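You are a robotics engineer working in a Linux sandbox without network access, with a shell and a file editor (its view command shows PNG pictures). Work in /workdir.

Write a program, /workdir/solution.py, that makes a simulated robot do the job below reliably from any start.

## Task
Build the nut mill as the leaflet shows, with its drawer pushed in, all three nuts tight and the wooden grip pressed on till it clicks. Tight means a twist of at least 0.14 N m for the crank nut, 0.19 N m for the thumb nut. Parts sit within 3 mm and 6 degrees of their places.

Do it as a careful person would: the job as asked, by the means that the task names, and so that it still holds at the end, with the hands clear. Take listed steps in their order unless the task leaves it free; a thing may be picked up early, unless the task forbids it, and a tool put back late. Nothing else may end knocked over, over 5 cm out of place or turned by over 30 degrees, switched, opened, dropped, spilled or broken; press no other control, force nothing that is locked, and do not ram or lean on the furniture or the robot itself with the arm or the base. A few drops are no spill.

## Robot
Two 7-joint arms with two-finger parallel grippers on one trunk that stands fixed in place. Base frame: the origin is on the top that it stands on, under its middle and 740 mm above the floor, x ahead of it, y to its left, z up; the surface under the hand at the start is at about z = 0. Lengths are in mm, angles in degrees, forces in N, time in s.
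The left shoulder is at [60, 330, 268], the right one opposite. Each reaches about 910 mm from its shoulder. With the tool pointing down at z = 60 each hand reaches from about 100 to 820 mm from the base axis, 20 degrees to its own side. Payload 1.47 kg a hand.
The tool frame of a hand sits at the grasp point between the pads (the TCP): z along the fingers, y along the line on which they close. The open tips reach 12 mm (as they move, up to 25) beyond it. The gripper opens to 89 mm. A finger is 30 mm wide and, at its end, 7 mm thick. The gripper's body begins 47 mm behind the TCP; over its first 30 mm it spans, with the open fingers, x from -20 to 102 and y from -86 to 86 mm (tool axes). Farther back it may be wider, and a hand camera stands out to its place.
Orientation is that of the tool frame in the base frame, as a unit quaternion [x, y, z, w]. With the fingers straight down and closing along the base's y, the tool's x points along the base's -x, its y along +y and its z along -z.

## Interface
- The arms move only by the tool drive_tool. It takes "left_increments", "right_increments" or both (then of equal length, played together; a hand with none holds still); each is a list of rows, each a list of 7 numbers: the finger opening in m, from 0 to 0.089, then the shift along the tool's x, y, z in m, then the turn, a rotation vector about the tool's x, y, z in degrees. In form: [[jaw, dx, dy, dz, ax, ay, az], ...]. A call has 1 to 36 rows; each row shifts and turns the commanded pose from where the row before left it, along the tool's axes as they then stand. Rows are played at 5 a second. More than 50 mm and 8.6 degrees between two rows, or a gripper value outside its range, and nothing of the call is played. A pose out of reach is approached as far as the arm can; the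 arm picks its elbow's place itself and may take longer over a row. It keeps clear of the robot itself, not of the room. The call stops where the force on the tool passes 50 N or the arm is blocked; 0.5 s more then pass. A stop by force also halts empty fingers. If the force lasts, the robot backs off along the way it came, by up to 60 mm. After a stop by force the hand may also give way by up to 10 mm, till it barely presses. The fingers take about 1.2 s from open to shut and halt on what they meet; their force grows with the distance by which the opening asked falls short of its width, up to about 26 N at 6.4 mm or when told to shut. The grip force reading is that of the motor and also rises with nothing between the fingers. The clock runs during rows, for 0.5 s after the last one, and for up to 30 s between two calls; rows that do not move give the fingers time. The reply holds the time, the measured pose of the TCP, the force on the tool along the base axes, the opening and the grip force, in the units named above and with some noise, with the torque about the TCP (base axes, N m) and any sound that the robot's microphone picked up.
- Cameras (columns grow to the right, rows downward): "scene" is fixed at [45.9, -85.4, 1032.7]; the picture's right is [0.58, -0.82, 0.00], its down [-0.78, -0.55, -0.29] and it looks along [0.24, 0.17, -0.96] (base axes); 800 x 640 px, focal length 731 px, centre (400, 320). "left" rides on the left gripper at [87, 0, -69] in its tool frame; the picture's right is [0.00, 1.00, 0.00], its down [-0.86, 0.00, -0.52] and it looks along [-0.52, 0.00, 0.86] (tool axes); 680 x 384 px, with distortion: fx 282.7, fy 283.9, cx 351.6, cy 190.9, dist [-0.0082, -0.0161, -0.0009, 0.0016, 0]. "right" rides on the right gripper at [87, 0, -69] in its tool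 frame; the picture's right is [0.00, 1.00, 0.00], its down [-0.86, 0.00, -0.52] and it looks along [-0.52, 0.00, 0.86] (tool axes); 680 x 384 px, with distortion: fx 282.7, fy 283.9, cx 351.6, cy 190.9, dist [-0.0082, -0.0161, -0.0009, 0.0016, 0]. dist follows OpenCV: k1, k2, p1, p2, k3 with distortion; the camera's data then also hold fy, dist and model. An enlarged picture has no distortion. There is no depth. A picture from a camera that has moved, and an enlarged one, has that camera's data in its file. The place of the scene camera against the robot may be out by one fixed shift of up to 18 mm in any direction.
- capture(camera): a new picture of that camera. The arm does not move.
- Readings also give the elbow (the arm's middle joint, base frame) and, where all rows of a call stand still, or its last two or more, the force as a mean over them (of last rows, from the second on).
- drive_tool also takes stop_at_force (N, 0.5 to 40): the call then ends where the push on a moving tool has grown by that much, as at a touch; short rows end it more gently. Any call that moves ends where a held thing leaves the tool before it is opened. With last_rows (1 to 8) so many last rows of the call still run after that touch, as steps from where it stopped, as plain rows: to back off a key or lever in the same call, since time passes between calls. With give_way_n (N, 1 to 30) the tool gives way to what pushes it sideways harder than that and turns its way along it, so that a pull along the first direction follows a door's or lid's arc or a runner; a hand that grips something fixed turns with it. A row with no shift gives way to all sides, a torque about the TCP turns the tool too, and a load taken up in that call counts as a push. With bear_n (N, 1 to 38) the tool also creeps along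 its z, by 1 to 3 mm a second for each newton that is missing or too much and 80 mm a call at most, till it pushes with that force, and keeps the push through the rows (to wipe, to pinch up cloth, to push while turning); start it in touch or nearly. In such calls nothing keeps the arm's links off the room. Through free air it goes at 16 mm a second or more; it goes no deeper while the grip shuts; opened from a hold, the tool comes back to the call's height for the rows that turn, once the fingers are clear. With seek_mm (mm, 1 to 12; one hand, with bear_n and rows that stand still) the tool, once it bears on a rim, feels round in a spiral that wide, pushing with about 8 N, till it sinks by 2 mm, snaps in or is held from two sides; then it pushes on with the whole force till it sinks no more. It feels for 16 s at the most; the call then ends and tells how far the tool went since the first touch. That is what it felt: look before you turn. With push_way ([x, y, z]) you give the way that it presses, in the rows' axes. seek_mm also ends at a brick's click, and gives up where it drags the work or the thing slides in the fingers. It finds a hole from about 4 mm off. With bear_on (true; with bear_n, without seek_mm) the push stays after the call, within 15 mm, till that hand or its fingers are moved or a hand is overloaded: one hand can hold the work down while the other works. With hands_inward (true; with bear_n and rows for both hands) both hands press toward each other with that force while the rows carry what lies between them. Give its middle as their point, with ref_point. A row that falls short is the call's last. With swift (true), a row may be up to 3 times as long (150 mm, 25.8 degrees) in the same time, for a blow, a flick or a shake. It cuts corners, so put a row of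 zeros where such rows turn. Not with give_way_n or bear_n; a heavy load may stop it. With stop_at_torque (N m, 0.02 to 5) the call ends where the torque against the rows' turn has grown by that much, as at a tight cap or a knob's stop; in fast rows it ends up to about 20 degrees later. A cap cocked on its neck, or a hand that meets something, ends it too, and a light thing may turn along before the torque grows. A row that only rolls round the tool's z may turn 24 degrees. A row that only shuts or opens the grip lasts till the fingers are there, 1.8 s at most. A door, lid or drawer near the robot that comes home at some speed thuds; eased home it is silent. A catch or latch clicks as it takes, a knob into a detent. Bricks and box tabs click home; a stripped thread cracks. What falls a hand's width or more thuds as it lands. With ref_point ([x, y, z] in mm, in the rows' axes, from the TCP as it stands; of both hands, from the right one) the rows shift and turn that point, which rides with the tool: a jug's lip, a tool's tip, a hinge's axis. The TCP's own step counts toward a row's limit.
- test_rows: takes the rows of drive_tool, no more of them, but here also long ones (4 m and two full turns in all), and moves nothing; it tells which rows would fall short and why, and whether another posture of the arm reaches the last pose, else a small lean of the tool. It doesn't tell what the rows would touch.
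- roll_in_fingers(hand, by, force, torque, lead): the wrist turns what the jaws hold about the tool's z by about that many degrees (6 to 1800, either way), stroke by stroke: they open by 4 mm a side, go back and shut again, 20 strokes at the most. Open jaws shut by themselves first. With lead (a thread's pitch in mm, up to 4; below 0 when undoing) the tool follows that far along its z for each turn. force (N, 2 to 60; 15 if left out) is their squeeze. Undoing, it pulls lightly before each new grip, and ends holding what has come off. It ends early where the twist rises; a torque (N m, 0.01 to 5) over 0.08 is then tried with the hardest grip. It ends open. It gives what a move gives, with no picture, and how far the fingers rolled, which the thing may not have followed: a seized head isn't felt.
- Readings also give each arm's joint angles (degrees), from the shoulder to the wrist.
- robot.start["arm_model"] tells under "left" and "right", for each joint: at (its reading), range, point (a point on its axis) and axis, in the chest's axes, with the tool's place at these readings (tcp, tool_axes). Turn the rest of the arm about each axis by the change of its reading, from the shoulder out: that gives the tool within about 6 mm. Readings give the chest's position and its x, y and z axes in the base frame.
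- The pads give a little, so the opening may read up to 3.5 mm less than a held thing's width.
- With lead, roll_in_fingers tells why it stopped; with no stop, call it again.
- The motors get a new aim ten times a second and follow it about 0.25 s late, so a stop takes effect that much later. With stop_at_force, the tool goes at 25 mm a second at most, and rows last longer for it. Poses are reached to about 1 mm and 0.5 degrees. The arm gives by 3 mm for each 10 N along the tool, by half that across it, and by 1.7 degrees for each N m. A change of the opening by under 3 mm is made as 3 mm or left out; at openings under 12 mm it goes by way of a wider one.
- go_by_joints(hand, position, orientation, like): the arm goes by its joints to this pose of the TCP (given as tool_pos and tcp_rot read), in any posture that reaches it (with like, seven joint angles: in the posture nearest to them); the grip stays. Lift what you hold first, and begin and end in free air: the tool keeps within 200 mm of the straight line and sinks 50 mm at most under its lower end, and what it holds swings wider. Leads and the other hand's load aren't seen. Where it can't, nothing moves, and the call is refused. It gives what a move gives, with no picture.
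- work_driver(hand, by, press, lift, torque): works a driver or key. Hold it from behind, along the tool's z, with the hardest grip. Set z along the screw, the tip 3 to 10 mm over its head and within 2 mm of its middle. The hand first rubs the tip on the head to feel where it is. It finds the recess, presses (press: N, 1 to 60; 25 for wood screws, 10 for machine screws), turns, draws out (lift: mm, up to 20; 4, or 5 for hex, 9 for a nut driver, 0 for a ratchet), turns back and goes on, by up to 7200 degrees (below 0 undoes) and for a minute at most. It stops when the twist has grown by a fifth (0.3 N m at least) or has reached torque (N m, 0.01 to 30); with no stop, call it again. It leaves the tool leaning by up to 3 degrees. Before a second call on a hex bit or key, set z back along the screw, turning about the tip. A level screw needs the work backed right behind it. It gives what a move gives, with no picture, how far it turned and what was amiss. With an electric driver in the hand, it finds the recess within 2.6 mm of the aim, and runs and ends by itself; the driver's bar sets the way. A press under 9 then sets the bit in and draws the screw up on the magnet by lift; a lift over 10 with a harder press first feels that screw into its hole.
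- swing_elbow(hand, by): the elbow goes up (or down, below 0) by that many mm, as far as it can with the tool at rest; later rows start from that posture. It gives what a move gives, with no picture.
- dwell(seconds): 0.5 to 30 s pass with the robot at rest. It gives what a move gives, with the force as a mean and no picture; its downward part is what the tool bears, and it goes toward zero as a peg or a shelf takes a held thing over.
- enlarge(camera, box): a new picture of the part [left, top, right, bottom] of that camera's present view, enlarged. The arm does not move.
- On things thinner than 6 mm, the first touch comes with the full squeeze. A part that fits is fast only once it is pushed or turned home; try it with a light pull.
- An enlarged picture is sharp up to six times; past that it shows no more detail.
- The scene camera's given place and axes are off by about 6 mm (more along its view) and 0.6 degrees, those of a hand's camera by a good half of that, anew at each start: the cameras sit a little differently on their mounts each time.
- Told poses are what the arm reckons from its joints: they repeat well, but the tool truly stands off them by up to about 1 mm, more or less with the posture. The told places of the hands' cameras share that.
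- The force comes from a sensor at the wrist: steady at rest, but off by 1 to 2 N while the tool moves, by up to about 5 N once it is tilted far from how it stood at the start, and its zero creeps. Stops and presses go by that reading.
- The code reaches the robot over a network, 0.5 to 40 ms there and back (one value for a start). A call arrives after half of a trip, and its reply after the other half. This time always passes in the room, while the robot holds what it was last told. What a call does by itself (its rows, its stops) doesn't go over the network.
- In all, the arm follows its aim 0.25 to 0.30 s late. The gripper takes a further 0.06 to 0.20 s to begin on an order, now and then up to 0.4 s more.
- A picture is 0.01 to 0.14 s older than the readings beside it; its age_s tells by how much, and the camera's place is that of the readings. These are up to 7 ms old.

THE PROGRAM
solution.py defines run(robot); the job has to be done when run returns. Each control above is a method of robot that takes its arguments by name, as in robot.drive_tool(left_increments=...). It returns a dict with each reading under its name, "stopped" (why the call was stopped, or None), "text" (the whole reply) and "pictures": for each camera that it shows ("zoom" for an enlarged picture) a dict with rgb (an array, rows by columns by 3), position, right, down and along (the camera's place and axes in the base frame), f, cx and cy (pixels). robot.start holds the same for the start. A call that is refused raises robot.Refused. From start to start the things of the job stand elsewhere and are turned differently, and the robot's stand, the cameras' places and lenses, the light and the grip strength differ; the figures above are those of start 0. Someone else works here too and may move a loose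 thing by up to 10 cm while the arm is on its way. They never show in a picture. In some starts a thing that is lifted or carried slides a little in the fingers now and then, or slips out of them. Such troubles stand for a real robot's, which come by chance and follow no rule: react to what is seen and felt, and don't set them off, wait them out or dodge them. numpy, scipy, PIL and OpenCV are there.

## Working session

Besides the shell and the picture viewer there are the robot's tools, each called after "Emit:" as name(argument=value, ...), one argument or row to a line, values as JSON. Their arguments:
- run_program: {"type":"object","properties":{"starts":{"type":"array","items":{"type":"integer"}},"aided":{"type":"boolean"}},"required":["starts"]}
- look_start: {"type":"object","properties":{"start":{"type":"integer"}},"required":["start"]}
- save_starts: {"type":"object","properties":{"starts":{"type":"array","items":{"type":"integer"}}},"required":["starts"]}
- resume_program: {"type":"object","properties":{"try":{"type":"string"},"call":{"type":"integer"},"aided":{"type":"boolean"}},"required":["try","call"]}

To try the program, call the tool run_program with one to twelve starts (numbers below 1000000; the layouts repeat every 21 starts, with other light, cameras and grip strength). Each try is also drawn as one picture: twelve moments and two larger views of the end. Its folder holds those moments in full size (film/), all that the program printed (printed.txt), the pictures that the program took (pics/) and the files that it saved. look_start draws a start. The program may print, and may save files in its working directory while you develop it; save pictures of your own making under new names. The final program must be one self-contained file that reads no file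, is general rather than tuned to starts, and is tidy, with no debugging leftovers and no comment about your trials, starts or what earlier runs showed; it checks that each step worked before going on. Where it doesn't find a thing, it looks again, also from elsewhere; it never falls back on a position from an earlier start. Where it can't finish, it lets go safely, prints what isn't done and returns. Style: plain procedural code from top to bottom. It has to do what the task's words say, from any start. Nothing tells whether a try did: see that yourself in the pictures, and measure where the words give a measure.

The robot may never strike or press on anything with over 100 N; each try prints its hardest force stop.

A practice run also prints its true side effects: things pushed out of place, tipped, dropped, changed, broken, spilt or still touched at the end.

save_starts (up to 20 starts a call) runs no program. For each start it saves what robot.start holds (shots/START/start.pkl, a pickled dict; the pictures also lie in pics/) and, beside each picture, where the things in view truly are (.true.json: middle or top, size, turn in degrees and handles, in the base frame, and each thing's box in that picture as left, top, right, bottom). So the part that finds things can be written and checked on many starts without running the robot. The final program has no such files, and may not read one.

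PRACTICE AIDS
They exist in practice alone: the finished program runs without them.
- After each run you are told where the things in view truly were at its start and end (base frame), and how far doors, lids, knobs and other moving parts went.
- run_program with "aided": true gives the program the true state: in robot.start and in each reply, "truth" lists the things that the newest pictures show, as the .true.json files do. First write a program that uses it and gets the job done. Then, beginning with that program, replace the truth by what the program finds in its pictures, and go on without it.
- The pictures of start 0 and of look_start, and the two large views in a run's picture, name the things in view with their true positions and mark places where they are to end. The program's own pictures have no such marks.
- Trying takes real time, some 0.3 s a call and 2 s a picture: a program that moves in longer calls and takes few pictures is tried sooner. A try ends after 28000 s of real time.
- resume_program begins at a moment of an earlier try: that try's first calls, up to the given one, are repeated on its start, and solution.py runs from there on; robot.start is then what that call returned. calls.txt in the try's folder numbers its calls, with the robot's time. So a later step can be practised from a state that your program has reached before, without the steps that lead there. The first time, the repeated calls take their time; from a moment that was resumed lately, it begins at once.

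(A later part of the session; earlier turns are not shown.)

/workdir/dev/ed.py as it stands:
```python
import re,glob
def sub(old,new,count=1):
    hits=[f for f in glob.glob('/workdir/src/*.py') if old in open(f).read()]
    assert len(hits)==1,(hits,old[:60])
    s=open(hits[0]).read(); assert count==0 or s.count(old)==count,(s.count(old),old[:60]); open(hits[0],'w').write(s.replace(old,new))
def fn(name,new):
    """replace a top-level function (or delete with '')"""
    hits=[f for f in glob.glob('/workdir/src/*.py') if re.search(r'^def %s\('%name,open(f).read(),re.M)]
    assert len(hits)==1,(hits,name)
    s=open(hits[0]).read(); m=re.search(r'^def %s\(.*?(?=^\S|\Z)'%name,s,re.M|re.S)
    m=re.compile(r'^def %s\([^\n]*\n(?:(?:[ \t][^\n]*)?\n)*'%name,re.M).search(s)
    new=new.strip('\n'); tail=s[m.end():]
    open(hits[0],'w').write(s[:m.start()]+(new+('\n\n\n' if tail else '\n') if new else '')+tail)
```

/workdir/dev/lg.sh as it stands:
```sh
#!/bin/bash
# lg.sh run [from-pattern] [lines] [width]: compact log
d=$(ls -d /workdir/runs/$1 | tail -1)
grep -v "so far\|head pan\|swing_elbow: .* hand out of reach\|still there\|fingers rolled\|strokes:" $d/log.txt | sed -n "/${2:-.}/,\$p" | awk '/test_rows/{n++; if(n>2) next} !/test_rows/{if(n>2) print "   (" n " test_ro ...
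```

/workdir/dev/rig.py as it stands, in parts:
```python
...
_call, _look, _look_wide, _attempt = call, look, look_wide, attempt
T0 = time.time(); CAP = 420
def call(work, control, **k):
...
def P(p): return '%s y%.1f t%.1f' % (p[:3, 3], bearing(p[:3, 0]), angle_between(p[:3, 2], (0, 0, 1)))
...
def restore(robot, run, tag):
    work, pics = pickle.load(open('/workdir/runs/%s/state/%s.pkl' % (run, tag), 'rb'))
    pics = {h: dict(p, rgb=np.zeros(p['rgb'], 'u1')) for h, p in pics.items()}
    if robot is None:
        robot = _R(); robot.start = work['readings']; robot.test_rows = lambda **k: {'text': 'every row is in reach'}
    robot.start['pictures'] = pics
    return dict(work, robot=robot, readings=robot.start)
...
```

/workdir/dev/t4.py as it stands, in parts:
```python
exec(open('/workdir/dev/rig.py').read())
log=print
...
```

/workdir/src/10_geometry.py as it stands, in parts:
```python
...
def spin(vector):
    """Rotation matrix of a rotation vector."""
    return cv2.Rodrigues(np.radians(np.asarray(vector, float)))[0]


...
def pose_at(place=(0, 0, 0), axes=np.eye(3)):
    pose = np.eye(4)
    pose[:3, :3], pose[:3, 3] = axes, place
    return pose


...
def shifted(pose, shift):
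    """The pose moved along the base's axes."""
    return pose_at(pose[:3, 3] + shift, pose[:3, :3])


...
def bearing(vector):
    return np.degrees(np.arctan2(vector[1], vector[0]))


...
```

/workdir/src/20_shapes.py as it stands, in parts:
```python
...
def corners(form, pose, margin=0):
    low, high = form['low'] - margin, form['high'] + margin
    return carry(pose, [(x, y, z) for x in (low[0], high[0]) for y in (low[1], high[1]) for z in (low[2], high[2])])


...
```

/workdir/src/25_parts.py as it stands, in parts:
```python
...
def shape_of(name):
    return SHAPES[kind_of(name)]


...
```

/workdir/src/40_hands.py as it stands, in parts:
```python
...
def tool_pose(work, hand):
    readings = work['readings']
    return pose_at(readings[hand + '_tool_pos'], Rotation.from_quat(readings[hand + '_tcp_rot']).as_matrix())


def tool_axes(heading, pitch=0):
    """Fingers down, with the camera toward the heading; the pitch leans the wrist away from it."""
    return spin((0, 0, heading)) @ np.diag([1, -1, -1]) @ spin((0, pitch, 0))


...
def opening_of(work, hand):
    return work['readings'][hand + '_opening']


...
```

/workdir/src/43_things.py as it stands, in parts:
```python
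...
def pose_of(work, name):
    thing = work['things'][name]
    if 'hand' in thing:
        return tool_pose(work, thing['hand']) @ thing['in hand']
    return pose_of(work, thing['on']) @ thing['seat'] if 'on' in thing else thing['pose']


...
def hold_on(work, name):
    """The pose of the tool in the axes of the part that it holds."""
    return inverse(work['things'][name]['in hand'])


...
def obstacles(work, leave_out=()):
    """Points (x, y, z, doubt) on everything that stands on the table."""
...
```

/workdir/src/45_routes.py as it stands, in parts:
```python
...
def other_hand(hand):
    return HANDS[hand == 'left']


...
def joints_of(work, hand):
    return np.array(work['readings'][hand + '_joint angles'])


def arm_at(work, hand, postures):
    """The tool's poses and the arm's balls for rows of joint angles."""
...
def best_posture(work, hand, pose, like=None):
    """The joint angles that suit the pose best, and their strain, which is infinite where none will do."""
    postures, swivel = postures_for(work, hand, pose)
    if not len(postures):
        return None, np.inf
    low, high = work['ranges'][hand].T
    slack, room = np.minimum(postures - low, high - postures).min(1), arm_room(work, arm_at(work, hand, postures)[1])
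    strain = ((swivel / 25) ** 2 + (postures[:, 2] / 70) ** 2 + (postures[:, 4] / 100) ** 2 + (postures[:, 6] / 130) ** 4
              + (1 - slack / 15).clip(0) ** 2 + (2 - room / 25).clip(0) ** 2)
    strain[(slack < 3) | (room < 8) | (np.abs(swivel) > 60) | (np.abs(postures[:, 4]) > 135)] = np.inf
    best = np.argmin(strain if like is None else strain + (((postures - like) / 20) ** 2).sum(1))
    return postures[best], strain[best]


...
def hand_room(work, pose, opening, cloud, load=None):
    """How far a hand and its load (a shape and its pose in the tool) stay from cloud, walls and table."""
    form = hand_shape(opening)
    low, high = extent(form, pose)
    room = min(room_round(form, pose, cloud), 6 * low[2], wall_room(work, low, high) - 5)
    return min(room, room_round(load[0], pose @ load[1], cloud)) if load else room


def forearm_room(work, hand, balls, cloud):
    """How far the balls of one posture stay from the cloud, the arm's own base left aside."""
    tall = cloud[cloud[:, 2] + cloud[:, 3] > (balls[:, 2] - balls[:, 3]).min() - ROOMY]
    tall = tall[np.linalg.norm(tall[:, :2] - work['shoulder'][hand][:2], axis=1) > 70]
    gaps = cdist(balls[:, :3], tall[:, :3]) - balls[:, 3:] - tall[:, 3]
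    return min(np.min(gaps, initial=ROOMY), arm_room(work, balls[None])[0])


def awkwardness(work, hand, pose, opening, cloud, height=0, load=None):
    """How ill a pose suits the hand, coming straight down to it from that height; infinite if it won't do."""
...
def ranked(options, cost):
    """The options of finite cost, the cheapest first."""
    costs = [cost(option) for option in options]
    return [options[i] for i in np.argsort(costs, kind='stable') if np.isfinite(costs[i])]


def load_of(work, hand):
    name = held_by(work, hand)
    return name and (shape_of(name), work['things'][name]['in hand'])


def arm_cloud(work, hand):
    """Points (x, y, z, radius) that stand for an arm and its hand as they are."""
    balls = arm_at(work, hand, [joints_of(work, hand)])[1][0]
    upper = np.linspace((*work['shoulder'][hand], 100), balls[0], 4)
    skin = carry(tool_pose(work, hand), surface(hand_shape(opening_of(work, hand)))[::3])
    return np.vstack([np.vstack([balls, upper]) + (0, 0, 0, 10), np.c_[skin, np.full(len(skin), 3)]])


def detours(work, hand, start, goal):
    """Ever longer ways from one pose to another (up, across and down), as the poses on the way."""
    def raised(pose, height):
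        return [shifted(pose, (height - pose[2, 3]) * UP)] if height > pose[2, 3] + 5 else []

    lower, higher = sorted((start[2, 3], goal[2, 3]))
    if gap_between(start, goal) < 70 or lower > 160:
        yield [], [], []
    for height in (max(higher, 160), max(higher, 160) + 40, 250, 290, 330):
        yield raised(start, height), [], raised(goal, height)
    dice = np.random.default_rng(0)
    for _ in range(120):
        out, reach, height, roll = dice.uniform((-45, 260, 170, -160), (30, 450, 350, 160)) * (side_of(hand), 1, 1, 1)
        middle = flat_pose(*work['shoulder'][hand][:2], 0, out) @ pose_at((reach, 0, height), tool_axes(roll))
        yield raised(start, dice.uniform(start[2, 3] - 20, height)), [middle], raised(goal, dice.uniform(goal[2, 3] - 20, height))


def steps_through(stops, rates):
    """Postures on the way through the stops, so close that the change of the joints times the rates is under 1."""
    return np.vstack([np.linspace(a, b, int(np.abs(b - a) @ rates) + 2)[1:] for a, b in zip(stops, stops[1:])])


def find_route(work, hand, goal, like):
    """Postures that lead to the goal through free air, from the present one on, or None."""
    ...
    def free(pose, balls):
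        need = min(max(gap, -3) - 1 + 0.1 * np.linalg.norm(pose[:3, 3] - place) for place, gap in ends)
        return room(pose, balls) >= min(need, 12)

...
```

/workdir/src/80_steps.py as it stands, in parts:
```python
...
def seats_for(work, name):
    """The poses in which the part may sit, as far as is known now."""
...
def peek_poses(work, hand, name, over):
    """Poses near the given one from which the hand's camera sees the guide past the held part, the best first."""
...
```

```bash
cd /workdir && python - <<'E'
import sys; sys.path.insert(0,'/workdir/dev')
from ed import *
sub("yield raised(start, dice.uniform(start[2, 3] - 20, height)), [middle], raised(goal, dice.uniform(goal[2, 3] - 20, height))",
    "yield raised(start, dice.uniform(100, height)), [middle], raised(goal, dice.uniform(100, height))")
E
cat > dev/t5.py <<'E'
exec(open('/workdir/dev/rig.py').read())
def why(work,hand,goal,like=None,n=8):
    start, load = tool_pose(work, hand), load_of(work, hand)
    cloud = np.vstack([obstacles(work), arm_cloud(work, other_hand(hand))])
    opening = max(opening_of(work, hand), work['jaw'][hand])
    first, (last, strain) = joints_of(work, hand), best_posture(work, hand, goal, like)
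    print('from',P(start),first,'\nto',P(goal),last,strain)
    if last is None: return
    ends = [(pose[:3, 3], min(hand_room(work, pose, opening, cloud, load), forearm_room(work, hand, balls, cloud))) for pose, balls in zip(*arm_at(work, hand, [first, last]))]
    print(ends)
    for way in islice(detours(work,hand,start,goal),n):
        stops = [best_posture(work, hand, pose, near) for poses, near in zip(way, (first, None, last)) for pose in poses]
        if not all(np.isfinite(s) for _, s in stops): print(' stops',[(p[:3,3],s) for p,(_,s) in zip([p for w in way for p in w],stops)]); continue
        route = [first, *(joints for joints, _ in stops), last]
        poses, balls = arm_at(work, hand, steps_through(route, LEVERS / 22))
        r=[(hand_room(work,p,opening,cloud,load),forearm_room(work,hand,b,cloud),min(12,min(max(gap, -3) - 1 + 0.1 * np.linalg.norm(p[:3, 3] - place) for place, gap in ends))) for p,b in zip(poses,balls)]
        r=np.array(r); i=np.argmin(r[:,:2].min(1)-r[:,2]); print(' ',[p[2,3].round() for w in way for p in w],i,len(r),r[i],P(poses[i]))
if __name__=='__main__':
    work=restore(None,'034_start2','mishap283'); name='spacer 1'; hand='left'
    hold=hold_on(work,name); seats=seats_for(work,name); cloud=obstacles(work,[name])
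    ss=ranked(seats,lambda s: awkwardness(work,hand,shifted(s@hold,13*UP),29,cloud,86))
    way=[shifted(ss[0]@hold,86*UP),shifted(ss[0]@hold,13*UP)]
    for p in peek_poses(work,hand,name,way[0])[:2]:
        why(work,hand,p,best_posture(work,hand,way[-1])[0]); t=time.time(); r=find_route(work,hand,p,None); print(r and len(r),time.time()-t)
    work=restore(None,'034_start3','mishap88'); print(work['table'],P(pose_of(work,'body')))
    out = bearing(pose_of(work, 'body')[:3, 3] - work['shoulder'][hand])
    points=corners(shape_of('body'), pose_of(work, 'body'), 8)
    for roll, place in zip((-140, -70, 0, 70, 140), ((-40, 0, 50), (0, 40, 110), (-60, -30, 50), (0, -40, 110), (20, 0, 50))):
        heading=out+roll
        top, cloud = np.append(points[:, :2].mean(0), points[:, 2].max()), obstacles(work)
        for pose in [pose_at(top + spin((0, 0, heading)) @ place + higher * UP, tool_axes(heading)) for higher in (0, 60, 120)]:
            a=awkwardness(work,hand,pose,89,cloud); print(roll,a)
            if a<5:
                why(work,hand,pose,n=3); t=time.time(); r=find_route(work,hand,pose,None); print(r and len(r),time.time()-t); break
E
python dev/t5.py
```

```text
from [395.1 844.9 105.7] y-90.3 t179.8 [ -67.4   35.5   13.2   88.9   -9.1   56.6 -141.8] 
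to [348.3 499.8 232.8] y101.8 t179.9 [-30.6 -26.6   0.1 141.5   0.   65.2  71.3] 0.09055512964750971
[(array([394.3, 845.2, 105.9]), np.float64(2.799655438255513)), (array([348.3, 499.8, 232.8]), np.float64(23.535329272179148))]
  [np.float64(233.0)] 7 76 [ 0.6 25.  11.9] [396.5 847.3 207.2] y-90.3 t179.9
  [np.float64(273.0), np.float64(273.0)] 7 83 [-3.3 25.  12. ] [399.3 851.3 207.9] y-90.3 t179.9
  [np.float64(250.0), np.float64(250.0)] 7 79 [-0.9 25.  12. ] [397.5 848.8 210.3] y-90.3 t179.9
  [np.float64(290.0), np.float64(290.0)] 7 86 [-5. 25. 12.] [400.8 853.  210.3] y-90.4 t179.9
  [np.float64(330.0), np.float64(330.0)] 7 93 [-9.6 25.  12. ] [405.6 857.8 210.7] y-90.6 t179.8
  [np.float64(163.0), np.float64(177.0)] 62 108 [-9.6 25.  12. ] [403.4 392.7 192.9] y-144.3 t177.4
  [np.float64(237.0), np.float64(268.0)] 85 93 [-3. 25. 12.] [396.7 451.3 248.2] y116.2 t179.1
  [np.float64(274.0), np.float64(301.0)] 7 99 [-3.3 25.  12. ] [399.4 851.3 208.6] y-90.3 t179.9
4 0.7345864772796631
from [395.1 844.9 105.7] y-90.3 t179.8 [ -67.4   35.5   13.2   88.9   -9.1   56.6 -141.8] 
to [407.  512.  232.6] y101.8 t179.9 [-27.8 -14.8   0.2 131.6   0.   63.4  74.1] 0.10570165766224487
[(array([394.3, 845.2, 105.9]), np.float64(2.799655438255513)), (array([407. , 512. , 232.6]), np.float64(23.430256842121917))]
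  [np.float64(233.0)] 7 72 [ 0.6 25.  11.9] [396.5 847.3 207. ] y-90.3 t179.9
  [np.float64(273.0), np.float64(273.0)] 6 78 [-3.4 25.  11.5] [399.4 851.4 202.5] y-90.3 t179.9
  [np.float64(250.0), np.float64(250.0)] 7 75 [-0.9 25.  12. ] [397.5 848.8 210.3] y-90.3 t179.9
  [np.float64(290.0), np.float64(290.0)] 7 82 [-5. 25. 12.] [400.8 853.  210.3] y-90.4 t179.9
  [np.float64(330.0), np.float64(330.0)] 7 89 [-9.6 25.  12. ] [405.6 857.8 210.7] y-90.6 t179.8
  [np.float64(163.0), np.float64(177.0)] 62 113 [-9.6 25.  12. ] [403.4 392.7 192.9] y-144.3 t177.4
  [np.float64(237.0), np.float64(268.0)] 7 88 [ 0.4 25.  12. ] [396.6 847.5 210.5] y-90.3 t179.9
  [np.float64(274.0), np.float64(301.0)] 7 104 [-3.3 25.  12. ] [399.4 851.3 208.6] y-90.3 t179.9
4 1.0863535404205322
[[  -45. -1000.]
 [  745.   520.]] [554.  397.1  -0. ] y173.8 t0.0
-140 2.5367450967675014
from [593.  388.9 264. ] y77.8 t179.7 [ 20.5  13.3 -30.4  96.5   7.3  72.2  66.3] 
to [580.9 426.7 203.8] y-132.3 t180.0 [  14.1   13.9  -27.   105.3    7.1   62.4 -147.8] 1.9260745708868565
[(array([592.7, 389.5, 263.8]), np.float64(16.12271966998145)), (array([580.9, 426.7, 203.8]), np.float64(19.650530836894063))]
  [] 0 22 [17.1 25.  12. ] [592.4 391.2 261.1] y68.2 t179.7
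  [np.float64(264.0)] 0 24 [18. 25. 12.] [592.  391.7 263.9] y65.4 t179.7
  [np.float64(304.0), np.float64(304.0)] 0 32 [16.2 25.  12. ] [593.2 389.4 273.9] y77.8 t179.7
2 0.054502248764038086
-70 0.8946746848968624
from [593.  388.9 264. ] y77.8 t179.7 [ 20.5  13.3 -30.4  96.5   7.3  72.2  66.3] 
to [589.4 415.7 263.8] y-62.3 t180.0 [ 18.2  13.4 -30.9  96.5   7.2  72.1 -76.5] 0.41467468489686243
[(array([592.7, 389.5, 263.8]), np.float64(16.12271966998145)), (array([589.4, 415.7, 263.8]), np.float64(25.0))]
  [] 0 11 [18. 25. 12.] [592.4 391.8 263.8] y65.0 t179.7
  [] 0 11 [18. 25. 12.] [592.4 391.8 263.8] y65.0 t179.7
  [np.float64(304.0), np.float64(304.0)] 0 19 [16.2 25.  12. ] [593.2 389.4 273.9] y77.8 t179.7
2 0.031144380569458008
0 0.5164742090923852
from [593.  388.9 264. ] y77.8 t179.7 [ 20.5  13.3 -30.4  96.5   7.3  72.2  66.3] 
to [498.6 359.3 203.8] y7.7 t180.0 [ -3.8  -4.1  -0.  125.8  -0.   58.4   3.9] 0.03647420909238518
[(array([592.7, 389.5, 263.8]), np.float64(16.12271966998145)), (array([498.6, 359.3, 203.8]), np.float64(25.0))]
  [] 0 34 [16.3 25.  12. ] [590.2 389.1 261.5] y75.8 t179.5
  [np.float64(264.0)] 0 37 [16.6 25.  12. ] [589.8 388.8 263.3] y75.7 t179.4
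  [np.float64(304.0), np.float64(304.0)] 0 44 [16.2 25.  12. ] [593.2 389.4 273.9] y77.8 t179.7
2 0.08013129234313965
70 1.051074953032869
from [593.  388.9 264. ] y77.8 t179.7 [ 20.5  13.3 -30.4  96.5   7.3  72.2  66.3] 
to [593.1 388.6 263.8] y77.7 t180.0 [ 21.1  13.4 -30.9  96.5   7.2  72.1  66.5] 0.3633139951174576
[(array([592.7, 389.5, 263.8]), np.float64(16.12271966998145)), (array([593.1, 388.6, 263.8]), np.float64(17.44792265669122))]
  [] 0 1 [17.4 25.  12. ] [593.1 388.6 263.8] y77.7 t180.0
  [] 0 1 [17.4 25.  12. ] [593.1 388.6 263.8] y77.7 t180.0
  [np.float64(304.0), np.float64(304.0)] 0 9 [16.2 25.  12. ] [593.2 389.4 273.9] y77.8 t179.7
2 0.013600349426269531
140 2.052965885234756
from [593.  388.9 264. ] y77.8 t179.7 [ 20.5  13.3 -30.4  96.5   7.3  72.2  66.3] 
to [537.1 407.8 203.8] y147.7 t180.0 [ -9.3   4.   -0.  116.4   0.   59.7 138.5] 1.5729658852347561
[(array([592.7, 389.5, 263.8]), np.float64(16.12271966998145)), (array([537.1, 407.8, 203.8]), np.float64(25.0))]
  [] 12 32 [ 3.8 25.  12. ] [571.2 401.2 235. ] y106.8 t178.7
  [np.float64(264.0)] 11 35 [ 4.9 25.  12. ] [570.4 399.1 259.9] y106.1 t178.4
  [np.float64(304.0), np.float64(304.0)] 16 42 [ 4. 25. 12.] [569.8 400.2 299.7] y107.5 t178.2
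3 0.33632564544677734
```

```bash
cd /workdir && grep -h refused runs/034*/log.txt runs/033*/log.txt | cut -c1-200; dev/lg.sh 034_start16 . 400 130 | grep -v '^ *File\|~~\|\^\^' | head -50
```

```text
   refused left [206.1 397.4  82.7] y0.3 t180.0 [-105.6  -41.5   57.4  165.5 -133.7  -50.5   90.6] for [206.1 397.4  82.7] y0.3 t180.0
   refused left [206.1 397.4  82.7] y-179.7 t180.0 [ 56.1 -41.5 -57.4 165.5 133.7 -50.5  40.6] for [206.1 397.4  82.7] y-179.7 t180.0
STEP survey 0 MB 92
 found body [411. 318.1 0 ] y112.5 t0.0 0.26
 found board [436.3 46.9 0 ] y-96.9 t0.0 0.35
 leaflet [647.4 -482.8 0 ] y-0.4 t0.0 0.18485740452089583 84.0
 leaflet [652.9 239.4 0 ] y0.4 t0.0 0.19527537308546064 78.0
 leaflet [645.3 -481.3 0 ] y-0.4 t0.0 0.17980527977232053 85.0
 leaflet [651.9 241. 0 ] y1.3 t0.0 0.32059509438613776 85.0
 front 1 1.1683937
 lens [0.7 -39.8 -104.6] [-2.2 -38.3 -103.3] body [411.6 318.6 0 ] y113.1 t0.0 table [-60. -915. 750. 715.]
 found bush [128.9 194.1 0 ] y0.0 t0.0 0.58
 found crank nut [245.5 228.6 0 ] y0.0 t0.0 0.49
 found ring [280.5 155.4 0 ] y0.0 t0.0 0.48
 found grip [228. -44.4 9.4] y-122.8 t82.0 0.45
 found drawer [187.6 397.3 0 ] y90.3 t0.0 0.44
 found spacer 1 [460.6 562.4 0 ] y0 t0.0 0.42
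 found thumb nut 1 [108.7 250. 0 ] y0 t0.0 0.41
 found spacer 2 [474.4 495.6 0 ] y0.0 t0.0 0.41
 found thumb nut 2 [188.8 302.9 0 ] y0 t0.0 0.39
 found crank [488.6 -62.1 1.9] y177.0 t1.5 0.36
 found hopper [589.2 585.5 0 ] y0.0 t0.0 0.34
STEP fit_drawer 101 MB 284
 plan [8, 0, 8] to [409.4 254.9 0 ] y155.8 t0.0 blockers []
 measure body [411.2 318.8 0 ] y113.0 t0.0 moved [-0.4 0.2 0 ] -0.1 score ['0.63']
#109 dragged 2.3 t112 [351.9 350.1 105.3] h-57 F [2.5, 8.3, -0.4] op 7.6
 measure body [388.7 306.7 0 ] y130.1 t0.0 moved [-3.7 0 0 ] -3.2 score ['0.64']
 plan [] to [388.7 306.7 0 ] y130.1 t0.0 blockers []
 refused left [206.1 397.4 82.7] y0.3 t180.0 [-105.6 -41.5 57.4 165.5 -133.7 -50.5 90.6] for [206.1 397.4 82.7] y0.3 t180.0
 refused left [206.1 397.4 82.7] y-179.7 t180.0 [56.1 -41.5 -57.4 165.5 133.7 -50.5 40.6] for [206.1 397.4 82.7] y-179.7 t180.0
 measure drawer [185.6 397.7 0 ] y90.4 t0.0 moved [-2. 0.4 0 ] 0.1 score ['0.45', '0.31']
#141 gripped drawer t154 [205. 397.7 39.2] h1 F [0.2, 0.1, -0.2] op 54.7
 held drawer [0 -0.1 0 ] 0.30
 slid? drawer [0 0 0] [0 0 0] 0.77 [0.1 0 0 ] [0 0 0.1] 0.77 true [8.7 1.2 -2.6]
#151 set down drawer short -0.1 t164 [289.8 487. 39.1] h60 F [-0.4, -0.3, 0.4] op 54.7
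 measure drawer [280.1 470.6 0 ] y149.9 t0.0 moved [0.1 0.6 0 ] -0.1 score ['0.45', '0.30']
#159 gripped drawer t173 [289.9 486.8 36. ] h60 F [0.5, 0.3, -0.1] op 54.7
 held drawer [0 -0.1 0 ] 0.31
 peek [-120.2 0.8 -100. ]
 measure body [389.5 306.2 0 ] y129.9 t0.0 moved [0.7 -0.5 0 ] -0.2 score ['0.61']
 slid? drawer [0 0 0] [0 0 0.1] 0.73 [0 0 -0.1] [-0.1 -0.1 0.1] 0.74 true [10.4 -0.8 -0.8]
 slid? drawer [0 0.1 -0.1] [0 0 0] 0.70 [0 0.1 -0.1] [-0.1 -0.1 -0.1] 0.70 true [10.8 -0.6 -0.4]
#176 drawer short 0.2 t195 [449.4 355.4 48. ] h40 F [0.5, 0.1, -1.1] op 54.7
#185 pushed [0.1 -87.3 47.4] y90.2 t180.0 t214 [456.4 362.3 47.4] h-140 F [1.1, 0.9, -0.5] op 0.0
 measure body [389.2 306.4 0 ] y130.3 t0.0 moved [-0.3 0.2 0 ] 0.4 score ['0.58']
 measure drawer [404.5 317.8 10. ] y130.3 t0.0 moved [0.5 -1.2 0 ] 0.0 score ['0.60']
 drawer at [-1.2 -19.1 10. ] y0.0 t0.0
CHECKPOINT step1 call 190
STEP ring 190 MB 284
 measure ring [281. 155.5 0 ] y0.0 t0.0 moved [0.5 0.1 0 ] 0.0 score ['0.69']
#206 gripped ring t239 [281.3 155.3 34. ] h-45 F [0.1, -0.1, -0.5] op 47.5
 held ring [-0.2 0 0 ] 0.70
```

```bash
cd /workdir && python - <<'E'
import sys; sys.path.insert(0,'/workdir/dev')
from ed import *
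sub("0.1 * np.linalg.norm(pose[:3, 3] - place) for place, gap in ends)","np.linalg.norm((pose[:3, 3] - place) * (0.1, 0.1, 0.02)) for place, gap in ends)")
sub("(np.abs(postures[:, 4]) > 135)","(np.abs(postures[:, 4]) > 120)")
E
sed -i 's/CAP = 420/CAP = 2700/' dev/rig.py; python dev/lint.py; free -m; nproc
```

```text
unused [] dups set() lines 2360
               total        used        free      shared  buff/cache   available
Mem:            3984         327        3513          13         379        3657
Swap:              0           0           0
2
```

Emit:
run_program(
  starts=[2,3,10,16,15,0],
  aided=true,
)

```text
start 2: the program ran to its end; ended at 1771 s after 1180 calls; force stops 3, the hardest at 53 N; side effects: none; picture: runs/035_start2/film.png
truly, at the start (base frame, mm): mill body middle [390.0, 449.0, 73.0], turned -78.0 degrees; meal drawer middle [242.0, 536.0, 19.0], turned -179.0 degrees; burr ring middle [193.0, 783.0, 12.0], turned -106.0 degrees; cone shaft middle [486.0, 213.0, 73.0], turned -91.0 degrees; brass hopper middle [346.0, 685.0, 26.0], turned 55.0 degrees; bridge bar middle [441.0, 213.0, 23.0], turned -91.0 degrees; nylon bush middle [377.0, 576.0, 5.0], turned -120.0 degrees; knurled collar middle [103.0, 258.0, 8.0], turned 175.0 degrees; crank arm middle [305.0, 233.0, 16.0], turned 101.0 degrees; long spacer middle [459.0, 595.0, 30.0], turned 102.0 degrees; long spacer middle [396.0, 845.0, 30.0], turned 60.0 degrees; wooden grip middle [259.0, 386.0, 12.0], turned -41.0 degrees; crank nut middle [192.0, 398.0, 9.0], turned -15.0 degrees; thumb nut middle [512.0, 351.0, 9.0], turned -72.0 degrees; thumb nut middle [289.0, 138.0, 9.0], turned 50.0 degrees; kulfi mould middle [321.0, 26.0, 43.0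], turned 90.0 degrees
truly, at the end (base frame, mm): mill body middle [389.0, 449.0, 73.0], turned -78.0 degrees; meal drawer middle [370.0, 445.0, 29.0], turned -78.0 degrees; burr ring middle [390.0, 449.0, 76.0], turned -94.0 degrees; cone shaft middle [390.0, 448.0, 119.0], turned -125.0 degrees; brass hopper middle [390.0, 448.0, 96.0], turned 67.0 degrees; bridge bar middle [390.0, 449.0, 129.0], turned -77.0 degrees; nylon bush middle [390.0, 449.0, 139.0], turned -138.0 degrees; knurled collar middle [103.0, 258.0, 8.0], turned 175.0 degrees; crank arm middle [305.0, 233.0, 16.0], turned 101.0 degrees; long spacer middle [377.0, 505.0, 94.0], turned -6.0 degrees; long spacer middle [401.0, 392.0, 94.0], turned -114.0 degrees; wooden grip middle [152.0, 636.0, 12.0], turned 68.0 degrees; crank nut middle [192.0, 398.0, 9.0], turned -15.0 degrees; thumb nut middle [402.0, 392.0, 143.0], turned 88.0 degrees; thumb nut middle [377.0, 506.0, 143.0], turned 101.0 degrees; bamboo stick middle [428.0, -505.0, 74.0], turned 90.0 degrees
At 131 s: the left hand was stopped (left hand): the held thing left the tool; the commanded pose is now the measured one.
At 135 s: the grip is not in the fingers.
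At 1483 s: no hand can take the collar.
At 1547 s: something is in the way of the fingers at the collar.
At 1610 s: something is in the way of the fingers at the collar.
At 1687 s: the left hand was stopped (left hand): the arm was blocked (hand on the robot's body); the commanded pose is now the measured one.
At 1758 s: something is in the way of the fingers at the collar.
Not done: fitting the collar, fitting the crank, fitting the crank nut, fitting the grip, pressing the grip on, turning the crank to its place

start 3: the program ran to its end; ended at 856 s after 733 calls; force stops 1, the hardest at 50 N; side effects: pressed on wallx+ with the arm or base; picture: runs/035_start3/film.png
truly, at the start (base frame, mm): mill body middle [557.0, 407.0, 73.0], turned -6.0 degrees; meal drawer middle [333.0, 84.0, 19.0], turned 48.0 degrees; burr ring middle [320.0, 245.0, 12.0], turned -84.0 degrees; cone shaft middle [479.0, -146.0, 73.0], turned -97.0 degrees; brass hopper middle [294.0, 378.0, 26.0], turned -115.0 degrees; bridge bar middle [435.0, -141.0, 23.0], turned -97.0 degrees; nylon bush middle [230.0, -32.0, 5.0], turned 20.0 degrees; knurled collar middle [264.0, -242.0, 8.0], turned 103.0 degrees; crank arm middle [205.0, -11.0, 16.0], turned 65.0 degrees; long spacer middle [451.0, 228.0, 30.0], turned 77.0 degrees; long spacer middle [401.0, 219.0, 30.0], turned 128.0 degrees; wooden grip middle [237.0, -128.0, 12.0], turned 144.0 degrees; crank nut middle [215.0, -185.0, 9.0], turned -98.0 degrees; thumb nut middle [431.0, 42.0, 9.0], turned -10.0 degrees; thumb nut middle [315.0, -79.0, 9.0], turned -117.0 degrees; leaflet middle [647.0, 60.0, 135.0], turned -90.0 degrees
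truly, at the end (base frame, mm): mill body middle [478.0, 373.0, 73.0], turned -5.0 degrees; meal drawer middle [476.0, 353.0, 29.0], turned -5.0 degrees; burr ring middle [478.0, 373.0, 76.0], turned -28.0 degrees; cone shaft middle [478.0, 373.0, 119.0], turned -17.0 degrees; brass hopper middle [478.0, 373.0, 96.0], turned -149.0 degrees; bridge bar middle [478.0, 372.0, 129.0], turned 175.0 degrees; nylon bush middle [230.0, -32.0, 5.0], turned 20.0 degrees; knurled collar middle [264.0, -242.0, 8.0], turned 103.0 degrees; crank arm middle [205.0, -11.0, 16.0], turned 65.0 degrees; long spacer middle [535.0, 368.0, 94.0], turned 66.0 degrees; long spacer middle [420.0, 377.0, 94.0], turned 154.0 degrees; wooden grip middle [237.0, -128.0, 12.0], turned 144.0 degrees; crank nut middle [215.0, -185.0, 9.0], turned -98.0 degrees; thumb nut middle [420.0, 377.0, 150.0], turned -138.0 degrees; thumb nut middle [315.0, -79.0, 9.0], turned -117.0 degrees; kulfi mould middle [321.0, -530.0, 43.0], turned 90.0 degrees
At 627 s: there is no place to set the bar down.
At 631 s: there is no place to set the bar down.
At 827 s: the thumb nut 1 does not get tight.
At 828 s: there is no way back for the left hand.
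At 836 s: there is no way back for the left hand.
At 843 s: there is no way back for the left hand.
At 850 s: there is no way back for the left hand.
At 856 s: there is no way back for the left hand.
Not done: fitting the thumb nut 1, fitting the thumb nut 2, fitting the bush, fitting the collar, fitting the crank, fitting the crank nut, fitting the grip, pressing the grip on, turning the crank to its place

start 10: the program ran to its end; ended at 765 s after 748 calls; force stops 0; side effects: mill nut1 is still touched; picture: runs/035_start10/film.png
truly, at the start (base frame, mm): mill body middle [451.0, 245.0, 73.0], turned -82.0 degrees; meal drawer middle [136.0, 474.0, 19.0], turned 9.0 degrees; burr ring middle [453.0, 432.0, 12.0], turned 79.0 degrees; cone shaft middle [428.0, 26.0, 73.0], turned -102.0 degrees; brass hopper middle [326.0, 568.0, 26.0], turned 12.0 degrees; bridge bar middle [384.0, 36.0, 23.0], turned -102.0 degrees; nylon bush middle [166.0, 93.0, 5.0], turned 10.0 degrees; knurled collar middle [261.0, 258.0, 8.0], turned 97.0 degrees; crank arm middle [216.0, 25.0, 16.0], turned 142.0 degrees; long spacer middle [345.0, 222.0, 30.0], turned 20.0 degrees; long spacer middle [314.0, 343.0, 30.0], turned -157.0 degrees; wooden grip middle [224.0, 115.0, 12.0], turned 100.0 degrees; crank nut middle [270.0, 165.0, 9.0], turned 154.0 degrees; thumb nut middle [145.0, 174.0, 9.0], turned 145.0 degrees; thumb nut middle [238.0, 358.0, 9.0], turned 164.0 degrees; parts board middle [387.0, 35.0, 9.0], turned -102.0 degrees
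truly, at the end (base frame, mm): mill body middle [451.0, 245.0, 73.0], turned -82.0 degrees; meal drawer middle [432.0, 244.0, 29.0], turned -82.0 degrees; burr ring middle [451.0, 246.0, 76.0], turned -50.0 degrees; cone shaft middle [451.0, 245.0, 119.0], turned -75.0 degrees; brass hopper middle [451.0, 245.0, 96.0], turned -101.0 degrees; bridge bar middle [451.0, 246.0, 129.0], turned -82.0 degrees; nylon bush middle [166.0, 93.0, 5.0], turned 10.0 degrees; knurled collar middle [300.0, 429.0, 8.0], turned -82.0 degrees; crank arm middle [216.0, 25.0, 16.0], turned 142.0 degrees; long spacer middle [444.0, 303.0, 94.0], turned -84.0 degrees; long spacer middle [459.0, 188.0, 94.0], turned 101.0 degrees; wooden grip middle [224.0, 115.0, 12.0], turned 100.0 degrees; crank nut middle [275.0, 75.0, 9.0], turned 125.0 degrees; thumb nut middle [145.0, 174.0, 9.0], turned 145.0 degrees; thumb nut middle [508.0, 355.0, 384.0], turned 96.0 degrees; kulfi stand base middle [378.0, -480.0, 44.0], turned -90.0 degrees
At 342 s: the left hand was stopped (left hand): the held thing left the tool; the commanded pose is now the measured one.
At 346 s: the ring is not in the fingers.
At 702 s: there is no place to set the thumb nut 1 down.
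At 722 s: there is no place to set the thumb nut 1 down.
At 722 s: there is no way back for the left hand.
At 722 s: there is no place to set the thumb nut 1 down.
At 722 s: there is no way back for the left hand.
At 722 s: there is no place to set the thumb nut 1 down.
At 722 s: there is no way back for the left hand.
At 722 s: there is no place to set the thumb nut 1 down.
At 722 s: there is no way back for the left hand.
At 722 s: there is no place to set the thumb nut 1 down.
At 722 s: there is no way back for the left hand.
Not done: fitting the thumb nut 1, fitting the thumb nut 2, fitting the bush, fitting the collar, fitting the crank, fitting the crank nut, fitting the grip, pressing the grip on, turning the crank to its place

start 16: the program ran to its end; ended at 1364 s after 1002 calls; force stops 0; side effects: none; picture: runs/035_start16/film.png
truly, at the start (base frame, mm): mill body middle [412.0, 319.0, 73.0], turned 113.0 degrees; meal drawer middle [187.0, 397.0, 19.0], turned 91.0 degrees; burr ring middle [281.0, 156.0, 12.0], turned -38.0 degrees; cone shaft middle [478.0, 44.0, 73.0], turned -97.0 degrees; brass hopper middle [588.0, 586.0, 26.0], turned 101.0 degrees; bridge bar middle [433.0, 49.0, 23.0], turned -97.0 degrees; nylon bush middle [129.0, 195.0, 5.0], turned -154.0 degrees; knurled collar middle [599.0, -17.0, 8.0], turned -87.0 degrees; crank arm middle [481.0, -61.0, 16.0], turned 177.0 degrees; long spacer middle [474.0, 497.0, 30.0], turned 144.0 degrees; long spacer middle [459.0, 563.0, 30.0], turned -17.0 degrees; wooden grip middle [218.0, -61.0, 12.0], turned 119.0 degrees; crank nut middle [246.0, 229.0, 9.0], turned -65.0 degrees; thumb nut middle [109.0, 250.0, 9.0], turned -46.0 degrees; thumb nut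 middle [189.0, 303.0, 9.0], turned 152.0 degrees; leaflet middle [647.0, -480.0, 135.0], turned -90.0 degrees
truly, at the end (base frame, mm): mill body middle [386.0, 341.0, 73.0], turned 128.0 degrees; meal drawer middle [401.0, 354.0, 29.0], turned 128.0 degrees; burr ring middle [386.0, 341.0, 76.0], turned 2.0 degrees; cone shaft middle [386.0, 340.0, 119.0], turned -50.0 degrees; brass hopper middle [387.0, 342.0, 96.0], turned 33.0 degrees; bridge bar middle [386.0, 341.0, 129.0], turned -53.0 degrees; nylon bush middle [387.0, 340.0, 139.0], turned -175.0 degrees; knurled collar middle [599.0, -17.0, 8.0], turned -87.0 degrees; crank arm middle [481.0, -61.0, 16.0], turned 177.0 degrees; long spacer middle [350.0, 387.0, 94.0], turned 79.0 degrees; long spacer middle [421.0, 295.0, 94.0], turned -94.0 degrees; wooden grip middle [218.0, -61.0, 12.0], turned 119.0 degrees; crank nut middle [246.0, 229.0, 9.0], turned -65.0 degrees; thumb nut middle [351.0, 387.0, 143.0], turned 117.0 degrees; thumb nut middle [422.0, 295.0, 143.0], turned 66.0 degrees; kulfi stand base middle [378.0, -480.0, 44.0], turned -90.0 degrees
At 1200 s: no hand can take the crank.
At 1246 s: no hand can take the crank.
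At 1288 s: no hand can take the crank.
At 1322 s: no hand can take the crank.
At 1364 s: no hand can take the crank.
Not done: fitting the crank, fitting the crank nut, fitting the grip, pressing the grip on, turning the crank to its place

start 15: the program ran to its end; ended at 485 s after 610 calls; force stops 0; side effects: none; picture: runs/035_start15/film.png
truly, at the start (base frame, mm): mill body middle [328.0, 439.0, 73.0], turned -75.0 degrees; meal drawer middle [254.0, 662.0, 19.0], turned 2.0 degrees; burr ring middle [478.0, 581.0, 12.0], turned 134.0 degrees; cone shaft middle [490.0, 235.0, 73.0], turned -90.0 degrees; brass hopper middle [380.0, 772.0, 26.0], turned 21.0 degrees; bridge bar middle [445.0, 235.0, 23.0], turned -90.0 degrees; nylon bush middle [345.0, 196.0, 5.0], turned -2.0 degrees; knurled collar middle [459.0, 394.0, 8.0], turned -91.0 degrees; crank arm middle [178.0, 422.0, 16.0], turned -151.0 degrees; long spacer middle [485.0, 648.0, 30.0], turned 37.0 degrees; long spacer middle [476.0, 488.0, 30.0], turned 63.0 degrees; wooden grip middle [90.0, 251.0, 12.0], turned 66.0 degrees; crank nut middle [162.0, 123.0, 9.0], turned 168.0 degrees; thumb nut middle [378.0, 660.0, 9.0], turned -112.0 degrees; thumb nut middle [612.0, 152.0, 9.0], turned 136.0 degrees; kulfi mould middle [321.0, 26.0, 43.0], turned 90.0 degrees
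truly, at the end (base frame, mm): mill body middle [328.0, 439.0, 73.0], turned -75.0 degrees; meal drawer middle [192.0, 586.0, 19.0], turned -60.0 degrees; burr ring middle [478.0, 581.0, 12.0], turned 134.0 degrees; cone shaft middle [490.0, 235.0, 73.0], turned -90.0 degrees; brass hopper middle [380.0, 772.0, 26.0], turned 21.0 degrees; bridge bar middle [445.0, 235.0, 23.0], turned -90.0 degrees; nylon bush middle [345.0, 196.0, 5.0], turned -2.0 degrees; knurled collar middle [459.0, 394.0, 8.0], turned -91.0 degrees; crank arm middle [260.0, 136.0, 16.0], turned -90.0 degrees; long spacer middle [485.0, 648.0, 30.0], turned 37.0 degrees; long spacer middle [476.0, 488.0, 30.0], turned 63.0 degrees; wooden grip middle [90.0, 251.0, 12.0], turned 66.0 degrees; crank nut middle [162.0, 123.0, 9.0], turned 168.0 degrees; thumb nut middle [378.0, 660.0, 9.0], turned -112.0 degrees; thumb nut middle [612.0, 152.0, 9.0], turned 136.0 degrees; bamboo stick middle [428.0, -505.0, 74.0], turned 90.0 degrees
At 149 s: there is no way to carry the drawer.
At 230 s: there is no way to carry the drawer.
At 308 s: there is no way to carry the drawer.
At 381 s: there is no way to carry the drawer.
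At 467 s: there is no way to carry the drawer.
Not done: fitting the drawer, fitting the ring, fitting the shaft, fitting the hopper, fitting the spacer 1, fitting the spacer 2, fitting the bar, fitting the thumb nut 1, fitting the thumb nut 2, fitting the bush, fitting the collar, fitting the crank, fitting the crank nut, fitting the grip, pressing the grip on, turning the crank to its place

start 0: the program ran to its end; ended at 1990 s after 1447 calls; force stops 0; side effects: none; picture: runs/035_start0/film.png
truly, at the start (base frame, mm): mill body middle [384.0, 38.0, 73.0], turned 4.0 degrees; meal drawer middle [465.0, 241.0, 19.0], turned -169.0 degrees; burr ring middle [161.0, 97.0, 12.0], turned -43.0 degrees; cone shaft middle [509.0, -151.0, 73.0], turned -93.0 degrees; brass hopper middle [354.0, 307.0, 26.0], turned -76.0 degrees; bridge bar middle [464.0, -149.0, 23.0], turned -93.0 degrees; nylon bush middle [268.0, -291.0, 5.0], turned 171.0 degrees; knurled collar middle [505.0, 3.0, 8.0], turned -168.0 degrees; crank arm middle [166.0, -150.0, 16.0], turned 95.0 degrees; long spacer middle [266.0, 409.0, 30.0], turned 86.0 degrees; long spacer middle [425.0, 140.0, 30.0], turned 161.0 degrees; wooden grip middle [170.0, -308.0, 12.0], turned -109.0 degrees; crank nut middle [255.0, 68.0, 9.0], turned -21.0 degrees; thumb nut middle [357.0, -156.0, 9.0], turned -173.0 degrees; thumb nut middle [299.0, 187.0, 9.0], turned 154.0 degrees; parts board middle [467.0, -149.0, 9.0], turned -93.0 degrees
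truly, at the end (base frame, mm): mill body middle [354.0, 50.0, 73.0], turned -11.0 degrees; meal drawer middle [349.0, 31.0, 29.0], turned -11.0 degrees; burr ring middle [354.0, 51.0, 76.0], turned -54.0 degrees; cone shaft middle [353.0, 50.0, 119.0], turned -108.0 degrees; brass hopper middle [354.0, 50.0, 96.0], turned -127.0 degrees; bridge bar middle [353.0, 50.0, 129.0], turned -12.0 degrees; nylon bush middle [353.0, 49.0, 139.0], turned 101.0 degrees; knurled collar middle [352.0, 49.0, 151.0], turned -56.0 degrees; crank arm middle [340.0, 12.0, 174.0], turned -108.0 degrees; long spacer middle [410.0, 39.0, 94.0], turned 63.0 degrees; long spacer middle [297.0, 61.0, 94.0], turned -125.0 degrees; wooden grip middle [328.0, -26.0, 186.0], turned 174.0 degrees; crank nut middle [351.0, 49.0, 179.0], turned -175.0 degrees; thumb nut middle [297.0, 61.0, 143.0], turned 122.0 degrees; thumb nut middle [410.0, 39.0, 143.0], turned -104.0 degrees; kulfi mould middle [321.0, -530.0, 43.0], turned 90.0 degrees
At 215 s: the ring is not where it was.
At 220 s: the left hand was stopped (left hand): the arm was blocked; the commanded pose is now the measured one.
At 1119 s: the left hand was stopped (left hand): the held thing left the tool; the commanded pose is now the measured one.
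At 1119 s: the crank is not in the fingers.
At 1760 s: the grip does not click.
At 1817 s: the grip does not click.
At 1875 s: the grip does not click.
At 1926 s: the grip does not click.
At 1983 s: the grip does not click.
Not done: pressing the grip on, turning the crank to its place
```

```bash
cd /workdir; dev/lg.sh 035_start0 'STEP crank ' 75 170 | grep -v '^ *File\|~~\|\^\^'
```

```text
STEP crank 662 MB 292
 measure crank [169.2 -187.1 0.2] y95.2 t0.2 moved [0.4 -0.4 0 ] 0.0 score ['0.78']
#679 gripped crank t1076 [166.3 -159. 28.3] h-85 F [0.3, 0.0, 0.0] op 20.0
 held crank [-0.1 -0.1 0 ] 0.67
 peek [0.4 29.8 -11.4]
 aim tip [353.4 51.1 57. ] y-101.4 t0.0 moved [-0.2 0.6 0 ] 0 0.71
 slid? crank [0.1 0 0.1] [0 0 0] 0.40 [-1.4 -0.1 4.4] [-0.5 3.4 -0.1] 0.57 true [-1. 0.3 3.5]
 slid? crank [-0.1 0 0 ] [0 0 0] 0.71 [0.3 0 -0.5] [0.7 0.7 0 ] 0.75 true [0.3 0.5 -0.7]
#702 set down crank short -0.5 t1100 [291.4 -106.2 31.4] h-60 F [0.0, -0.2, -1.5] op 20.0
 measure crank [304.7 -129.2 0.1] y119.8 t0.2 moved [1. -1.7 0.1] -0.2 score ['0.80']
#716 gripped crank t1115 [290.7 -105.1 27.3] h-60 F [0.1, -0.5, 0.3] op 20.0
 held crank [0.1 -0.1 0 ] 0.48
 #720 go_by_joints: heard: thud
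 #720 go_by_joints: stopped (left hand): the held thing left the tool; 
MISHAP the left hand was stopped (left hand): the held thing left the tool; 
CHECKPOINT mishap720 call 720
STEP make_safe 720 MB 292
MISHAP the crank is not in the fingers
CHECKPOINT mishap720 call 720
STEP survey 720 MB 292
 no route left [320. 560. 300.] y40.0 t180.0
 no route left [401.3 571.2 300. ] y43.1 t151.2
 no route left [371.4 533.6 300. ] y41.5 t180.0
 no route left [320. 560. 300.] y40.0 t180.0
 found crank [311.9 -124.1 0.1] y125.6 t0.3 0.47
STEP crank 789 MB 292
 measure crank [312.8 -124. 0.2] y125.4 t0.5 moved [0.9 0 0 ] -0.1 score ['0.83']
#798 gripped crank t1174 [296.5 -101.3 26.6] h-55 F [-0.2, -0.3, 0.2] op 20.0
 held crank [0.1 -0.1 0 ] 0.68
 peek [0.5 0.1 -45.1]
 aim tip [353.4 50.7 57. ] y-105.9 t0.0 moved [0.4 -0.1 0 ] -4.8 0.53
 slid? crank [0 0 0] [0 0 0.1] 0.65 [0 0 0] [0 -0.1 0.1] 0.66 true [-0.6 -0.2 -0.4]
#812 down crank short 0.9 t1189 [346.3 23.5 186.9] h74 F [-0.5, -0.1, 0.1] op 20.0
 seated crank [0 -0.1 -2.8] tilt 2.3 0.43 1.00
CHECKPOINT step12 call 815
STEP crank nut 815 MB 292
 measure crank nut [364.9 175.3 0 ] y-60.0 t0.0 moved [0.3 0.3 0 ] 0.0 score ['0.66']
#822 gripped crank nut t1200 [364.8 175.7 28.8] h60 F [-0.2, -0.2, 0.1] op 21.6
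 held crank nut [0.1 -0.1 0 ] 0.59
 peek [0.1 -29.5 -12.2]
 aim tip [352.3 48.7 57. ] y-105.9 t0.0 moved [-1.1 -2. 0 ] 0 0.65
 slid? crank nut [0 0 0] [0 0 0] 0.58 [-7.3 0 6. ] [-0.2 -5.6 0 ] 0.42 true [-0.4 -0.2 0.1]
#832 down crank nut short -0.8 t1209 [352.7 48.5 205. ] h-32 F [-0.3, 2.2, 2.1] op 21.6
 no route right [284.9 -49.5 199.2] y29.3 t100.0
#844 fork short 0.8 t1228 [331.3 -28.9 190.9] h75 F [-0.7, -0.4, -1.9] op 25.6
#846 rolled t1278 [352.5 48.9 201.9] h-31 F [-0.3, -0.2, -0.2] op 32.8
 seated crank nut [0 -0.1 3.9] tilt 0.0 0.52 1.00
#853 rolled t1333 [353.8 50. 199.3] h-32 F [-0.2, 0.0, -0.2] op 33.2
 seated crank nut [0.2 0.4 1.6] tilt 0.0 0.56 1.00
#860 rolled t1388 [352.7 49.3 197.6] h-32 F [-0.3, 0.0, 0.1] op 34.0
 seated crank nut [0.3 0.4 -0.2] tilt 0.0 0.58 1.00
 #867 roll_in_fingers: stopped: the twist at the wrist rose to the torque asked for
#867 rolled t1407 [353.6 48.6 197.9] h-32 F [-0.2, -0.2, 0.0] op 32.8
 seated crank nut [0.1 0.1 -1.4] tilt 0.0 0.44 1.00
 crank [352.2 47.9 156.6] y-107.8 t0.3 0.62
CHECKPOINT step13 call 879
STEP grip 879 MB 292
 no route left [179.9 -305.9 77.2] y8.0 t180.0
 no route left [175. -306.5 80.4] y8.0 t165.0
 no route left [180.9 -305.7 80.4] y8.0 t165.0
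 no route left [175. -306.5 80.4] y8.0 t165.0
 no route left [180.9 -305.7 80.4] y8.0 t165.0
 no route left [320. 560. 300.] y40.0 t180.0
 no route right [175. -306.5 80.4] y8.0 t165.0
 no route left [320. 560. 300.] y40.0 t180.0
 refused right [180.9 -305.7 80.4] y8.0 t165.0 [-27.3 -69.8 51.1 178. 42.2 83.7 -31.8] for [180.9 -305.7 80.4] y8.0 t165.0
 no route left [179.9 -305.9 77.2] y8.0 t180.0
 no route left [175. -306.5 80.4] y8.0 t165.0
 no route left [180.9 -305.7 80.4] y8.0 t165.0
 no route left [320. 560. 300.] y40.0 t180.0
 no route right [179.9 -305.9 77.2] y8.0 t180.0
 no route left [320. 560. 300.] y40.0 t180.0
 no route right [175. -306.5 80.4] y8.0 t165.0
 no route left [320. 560. 300.] y40.0 t180.0
 refused right [180.9 -305.7 80.4] y8.0 t165.0 [-27.3 -69.8 51.1 178. 42.2 83.7 -31.8] for [180.9 -305.7 80.4] y8.0 t165.0
```

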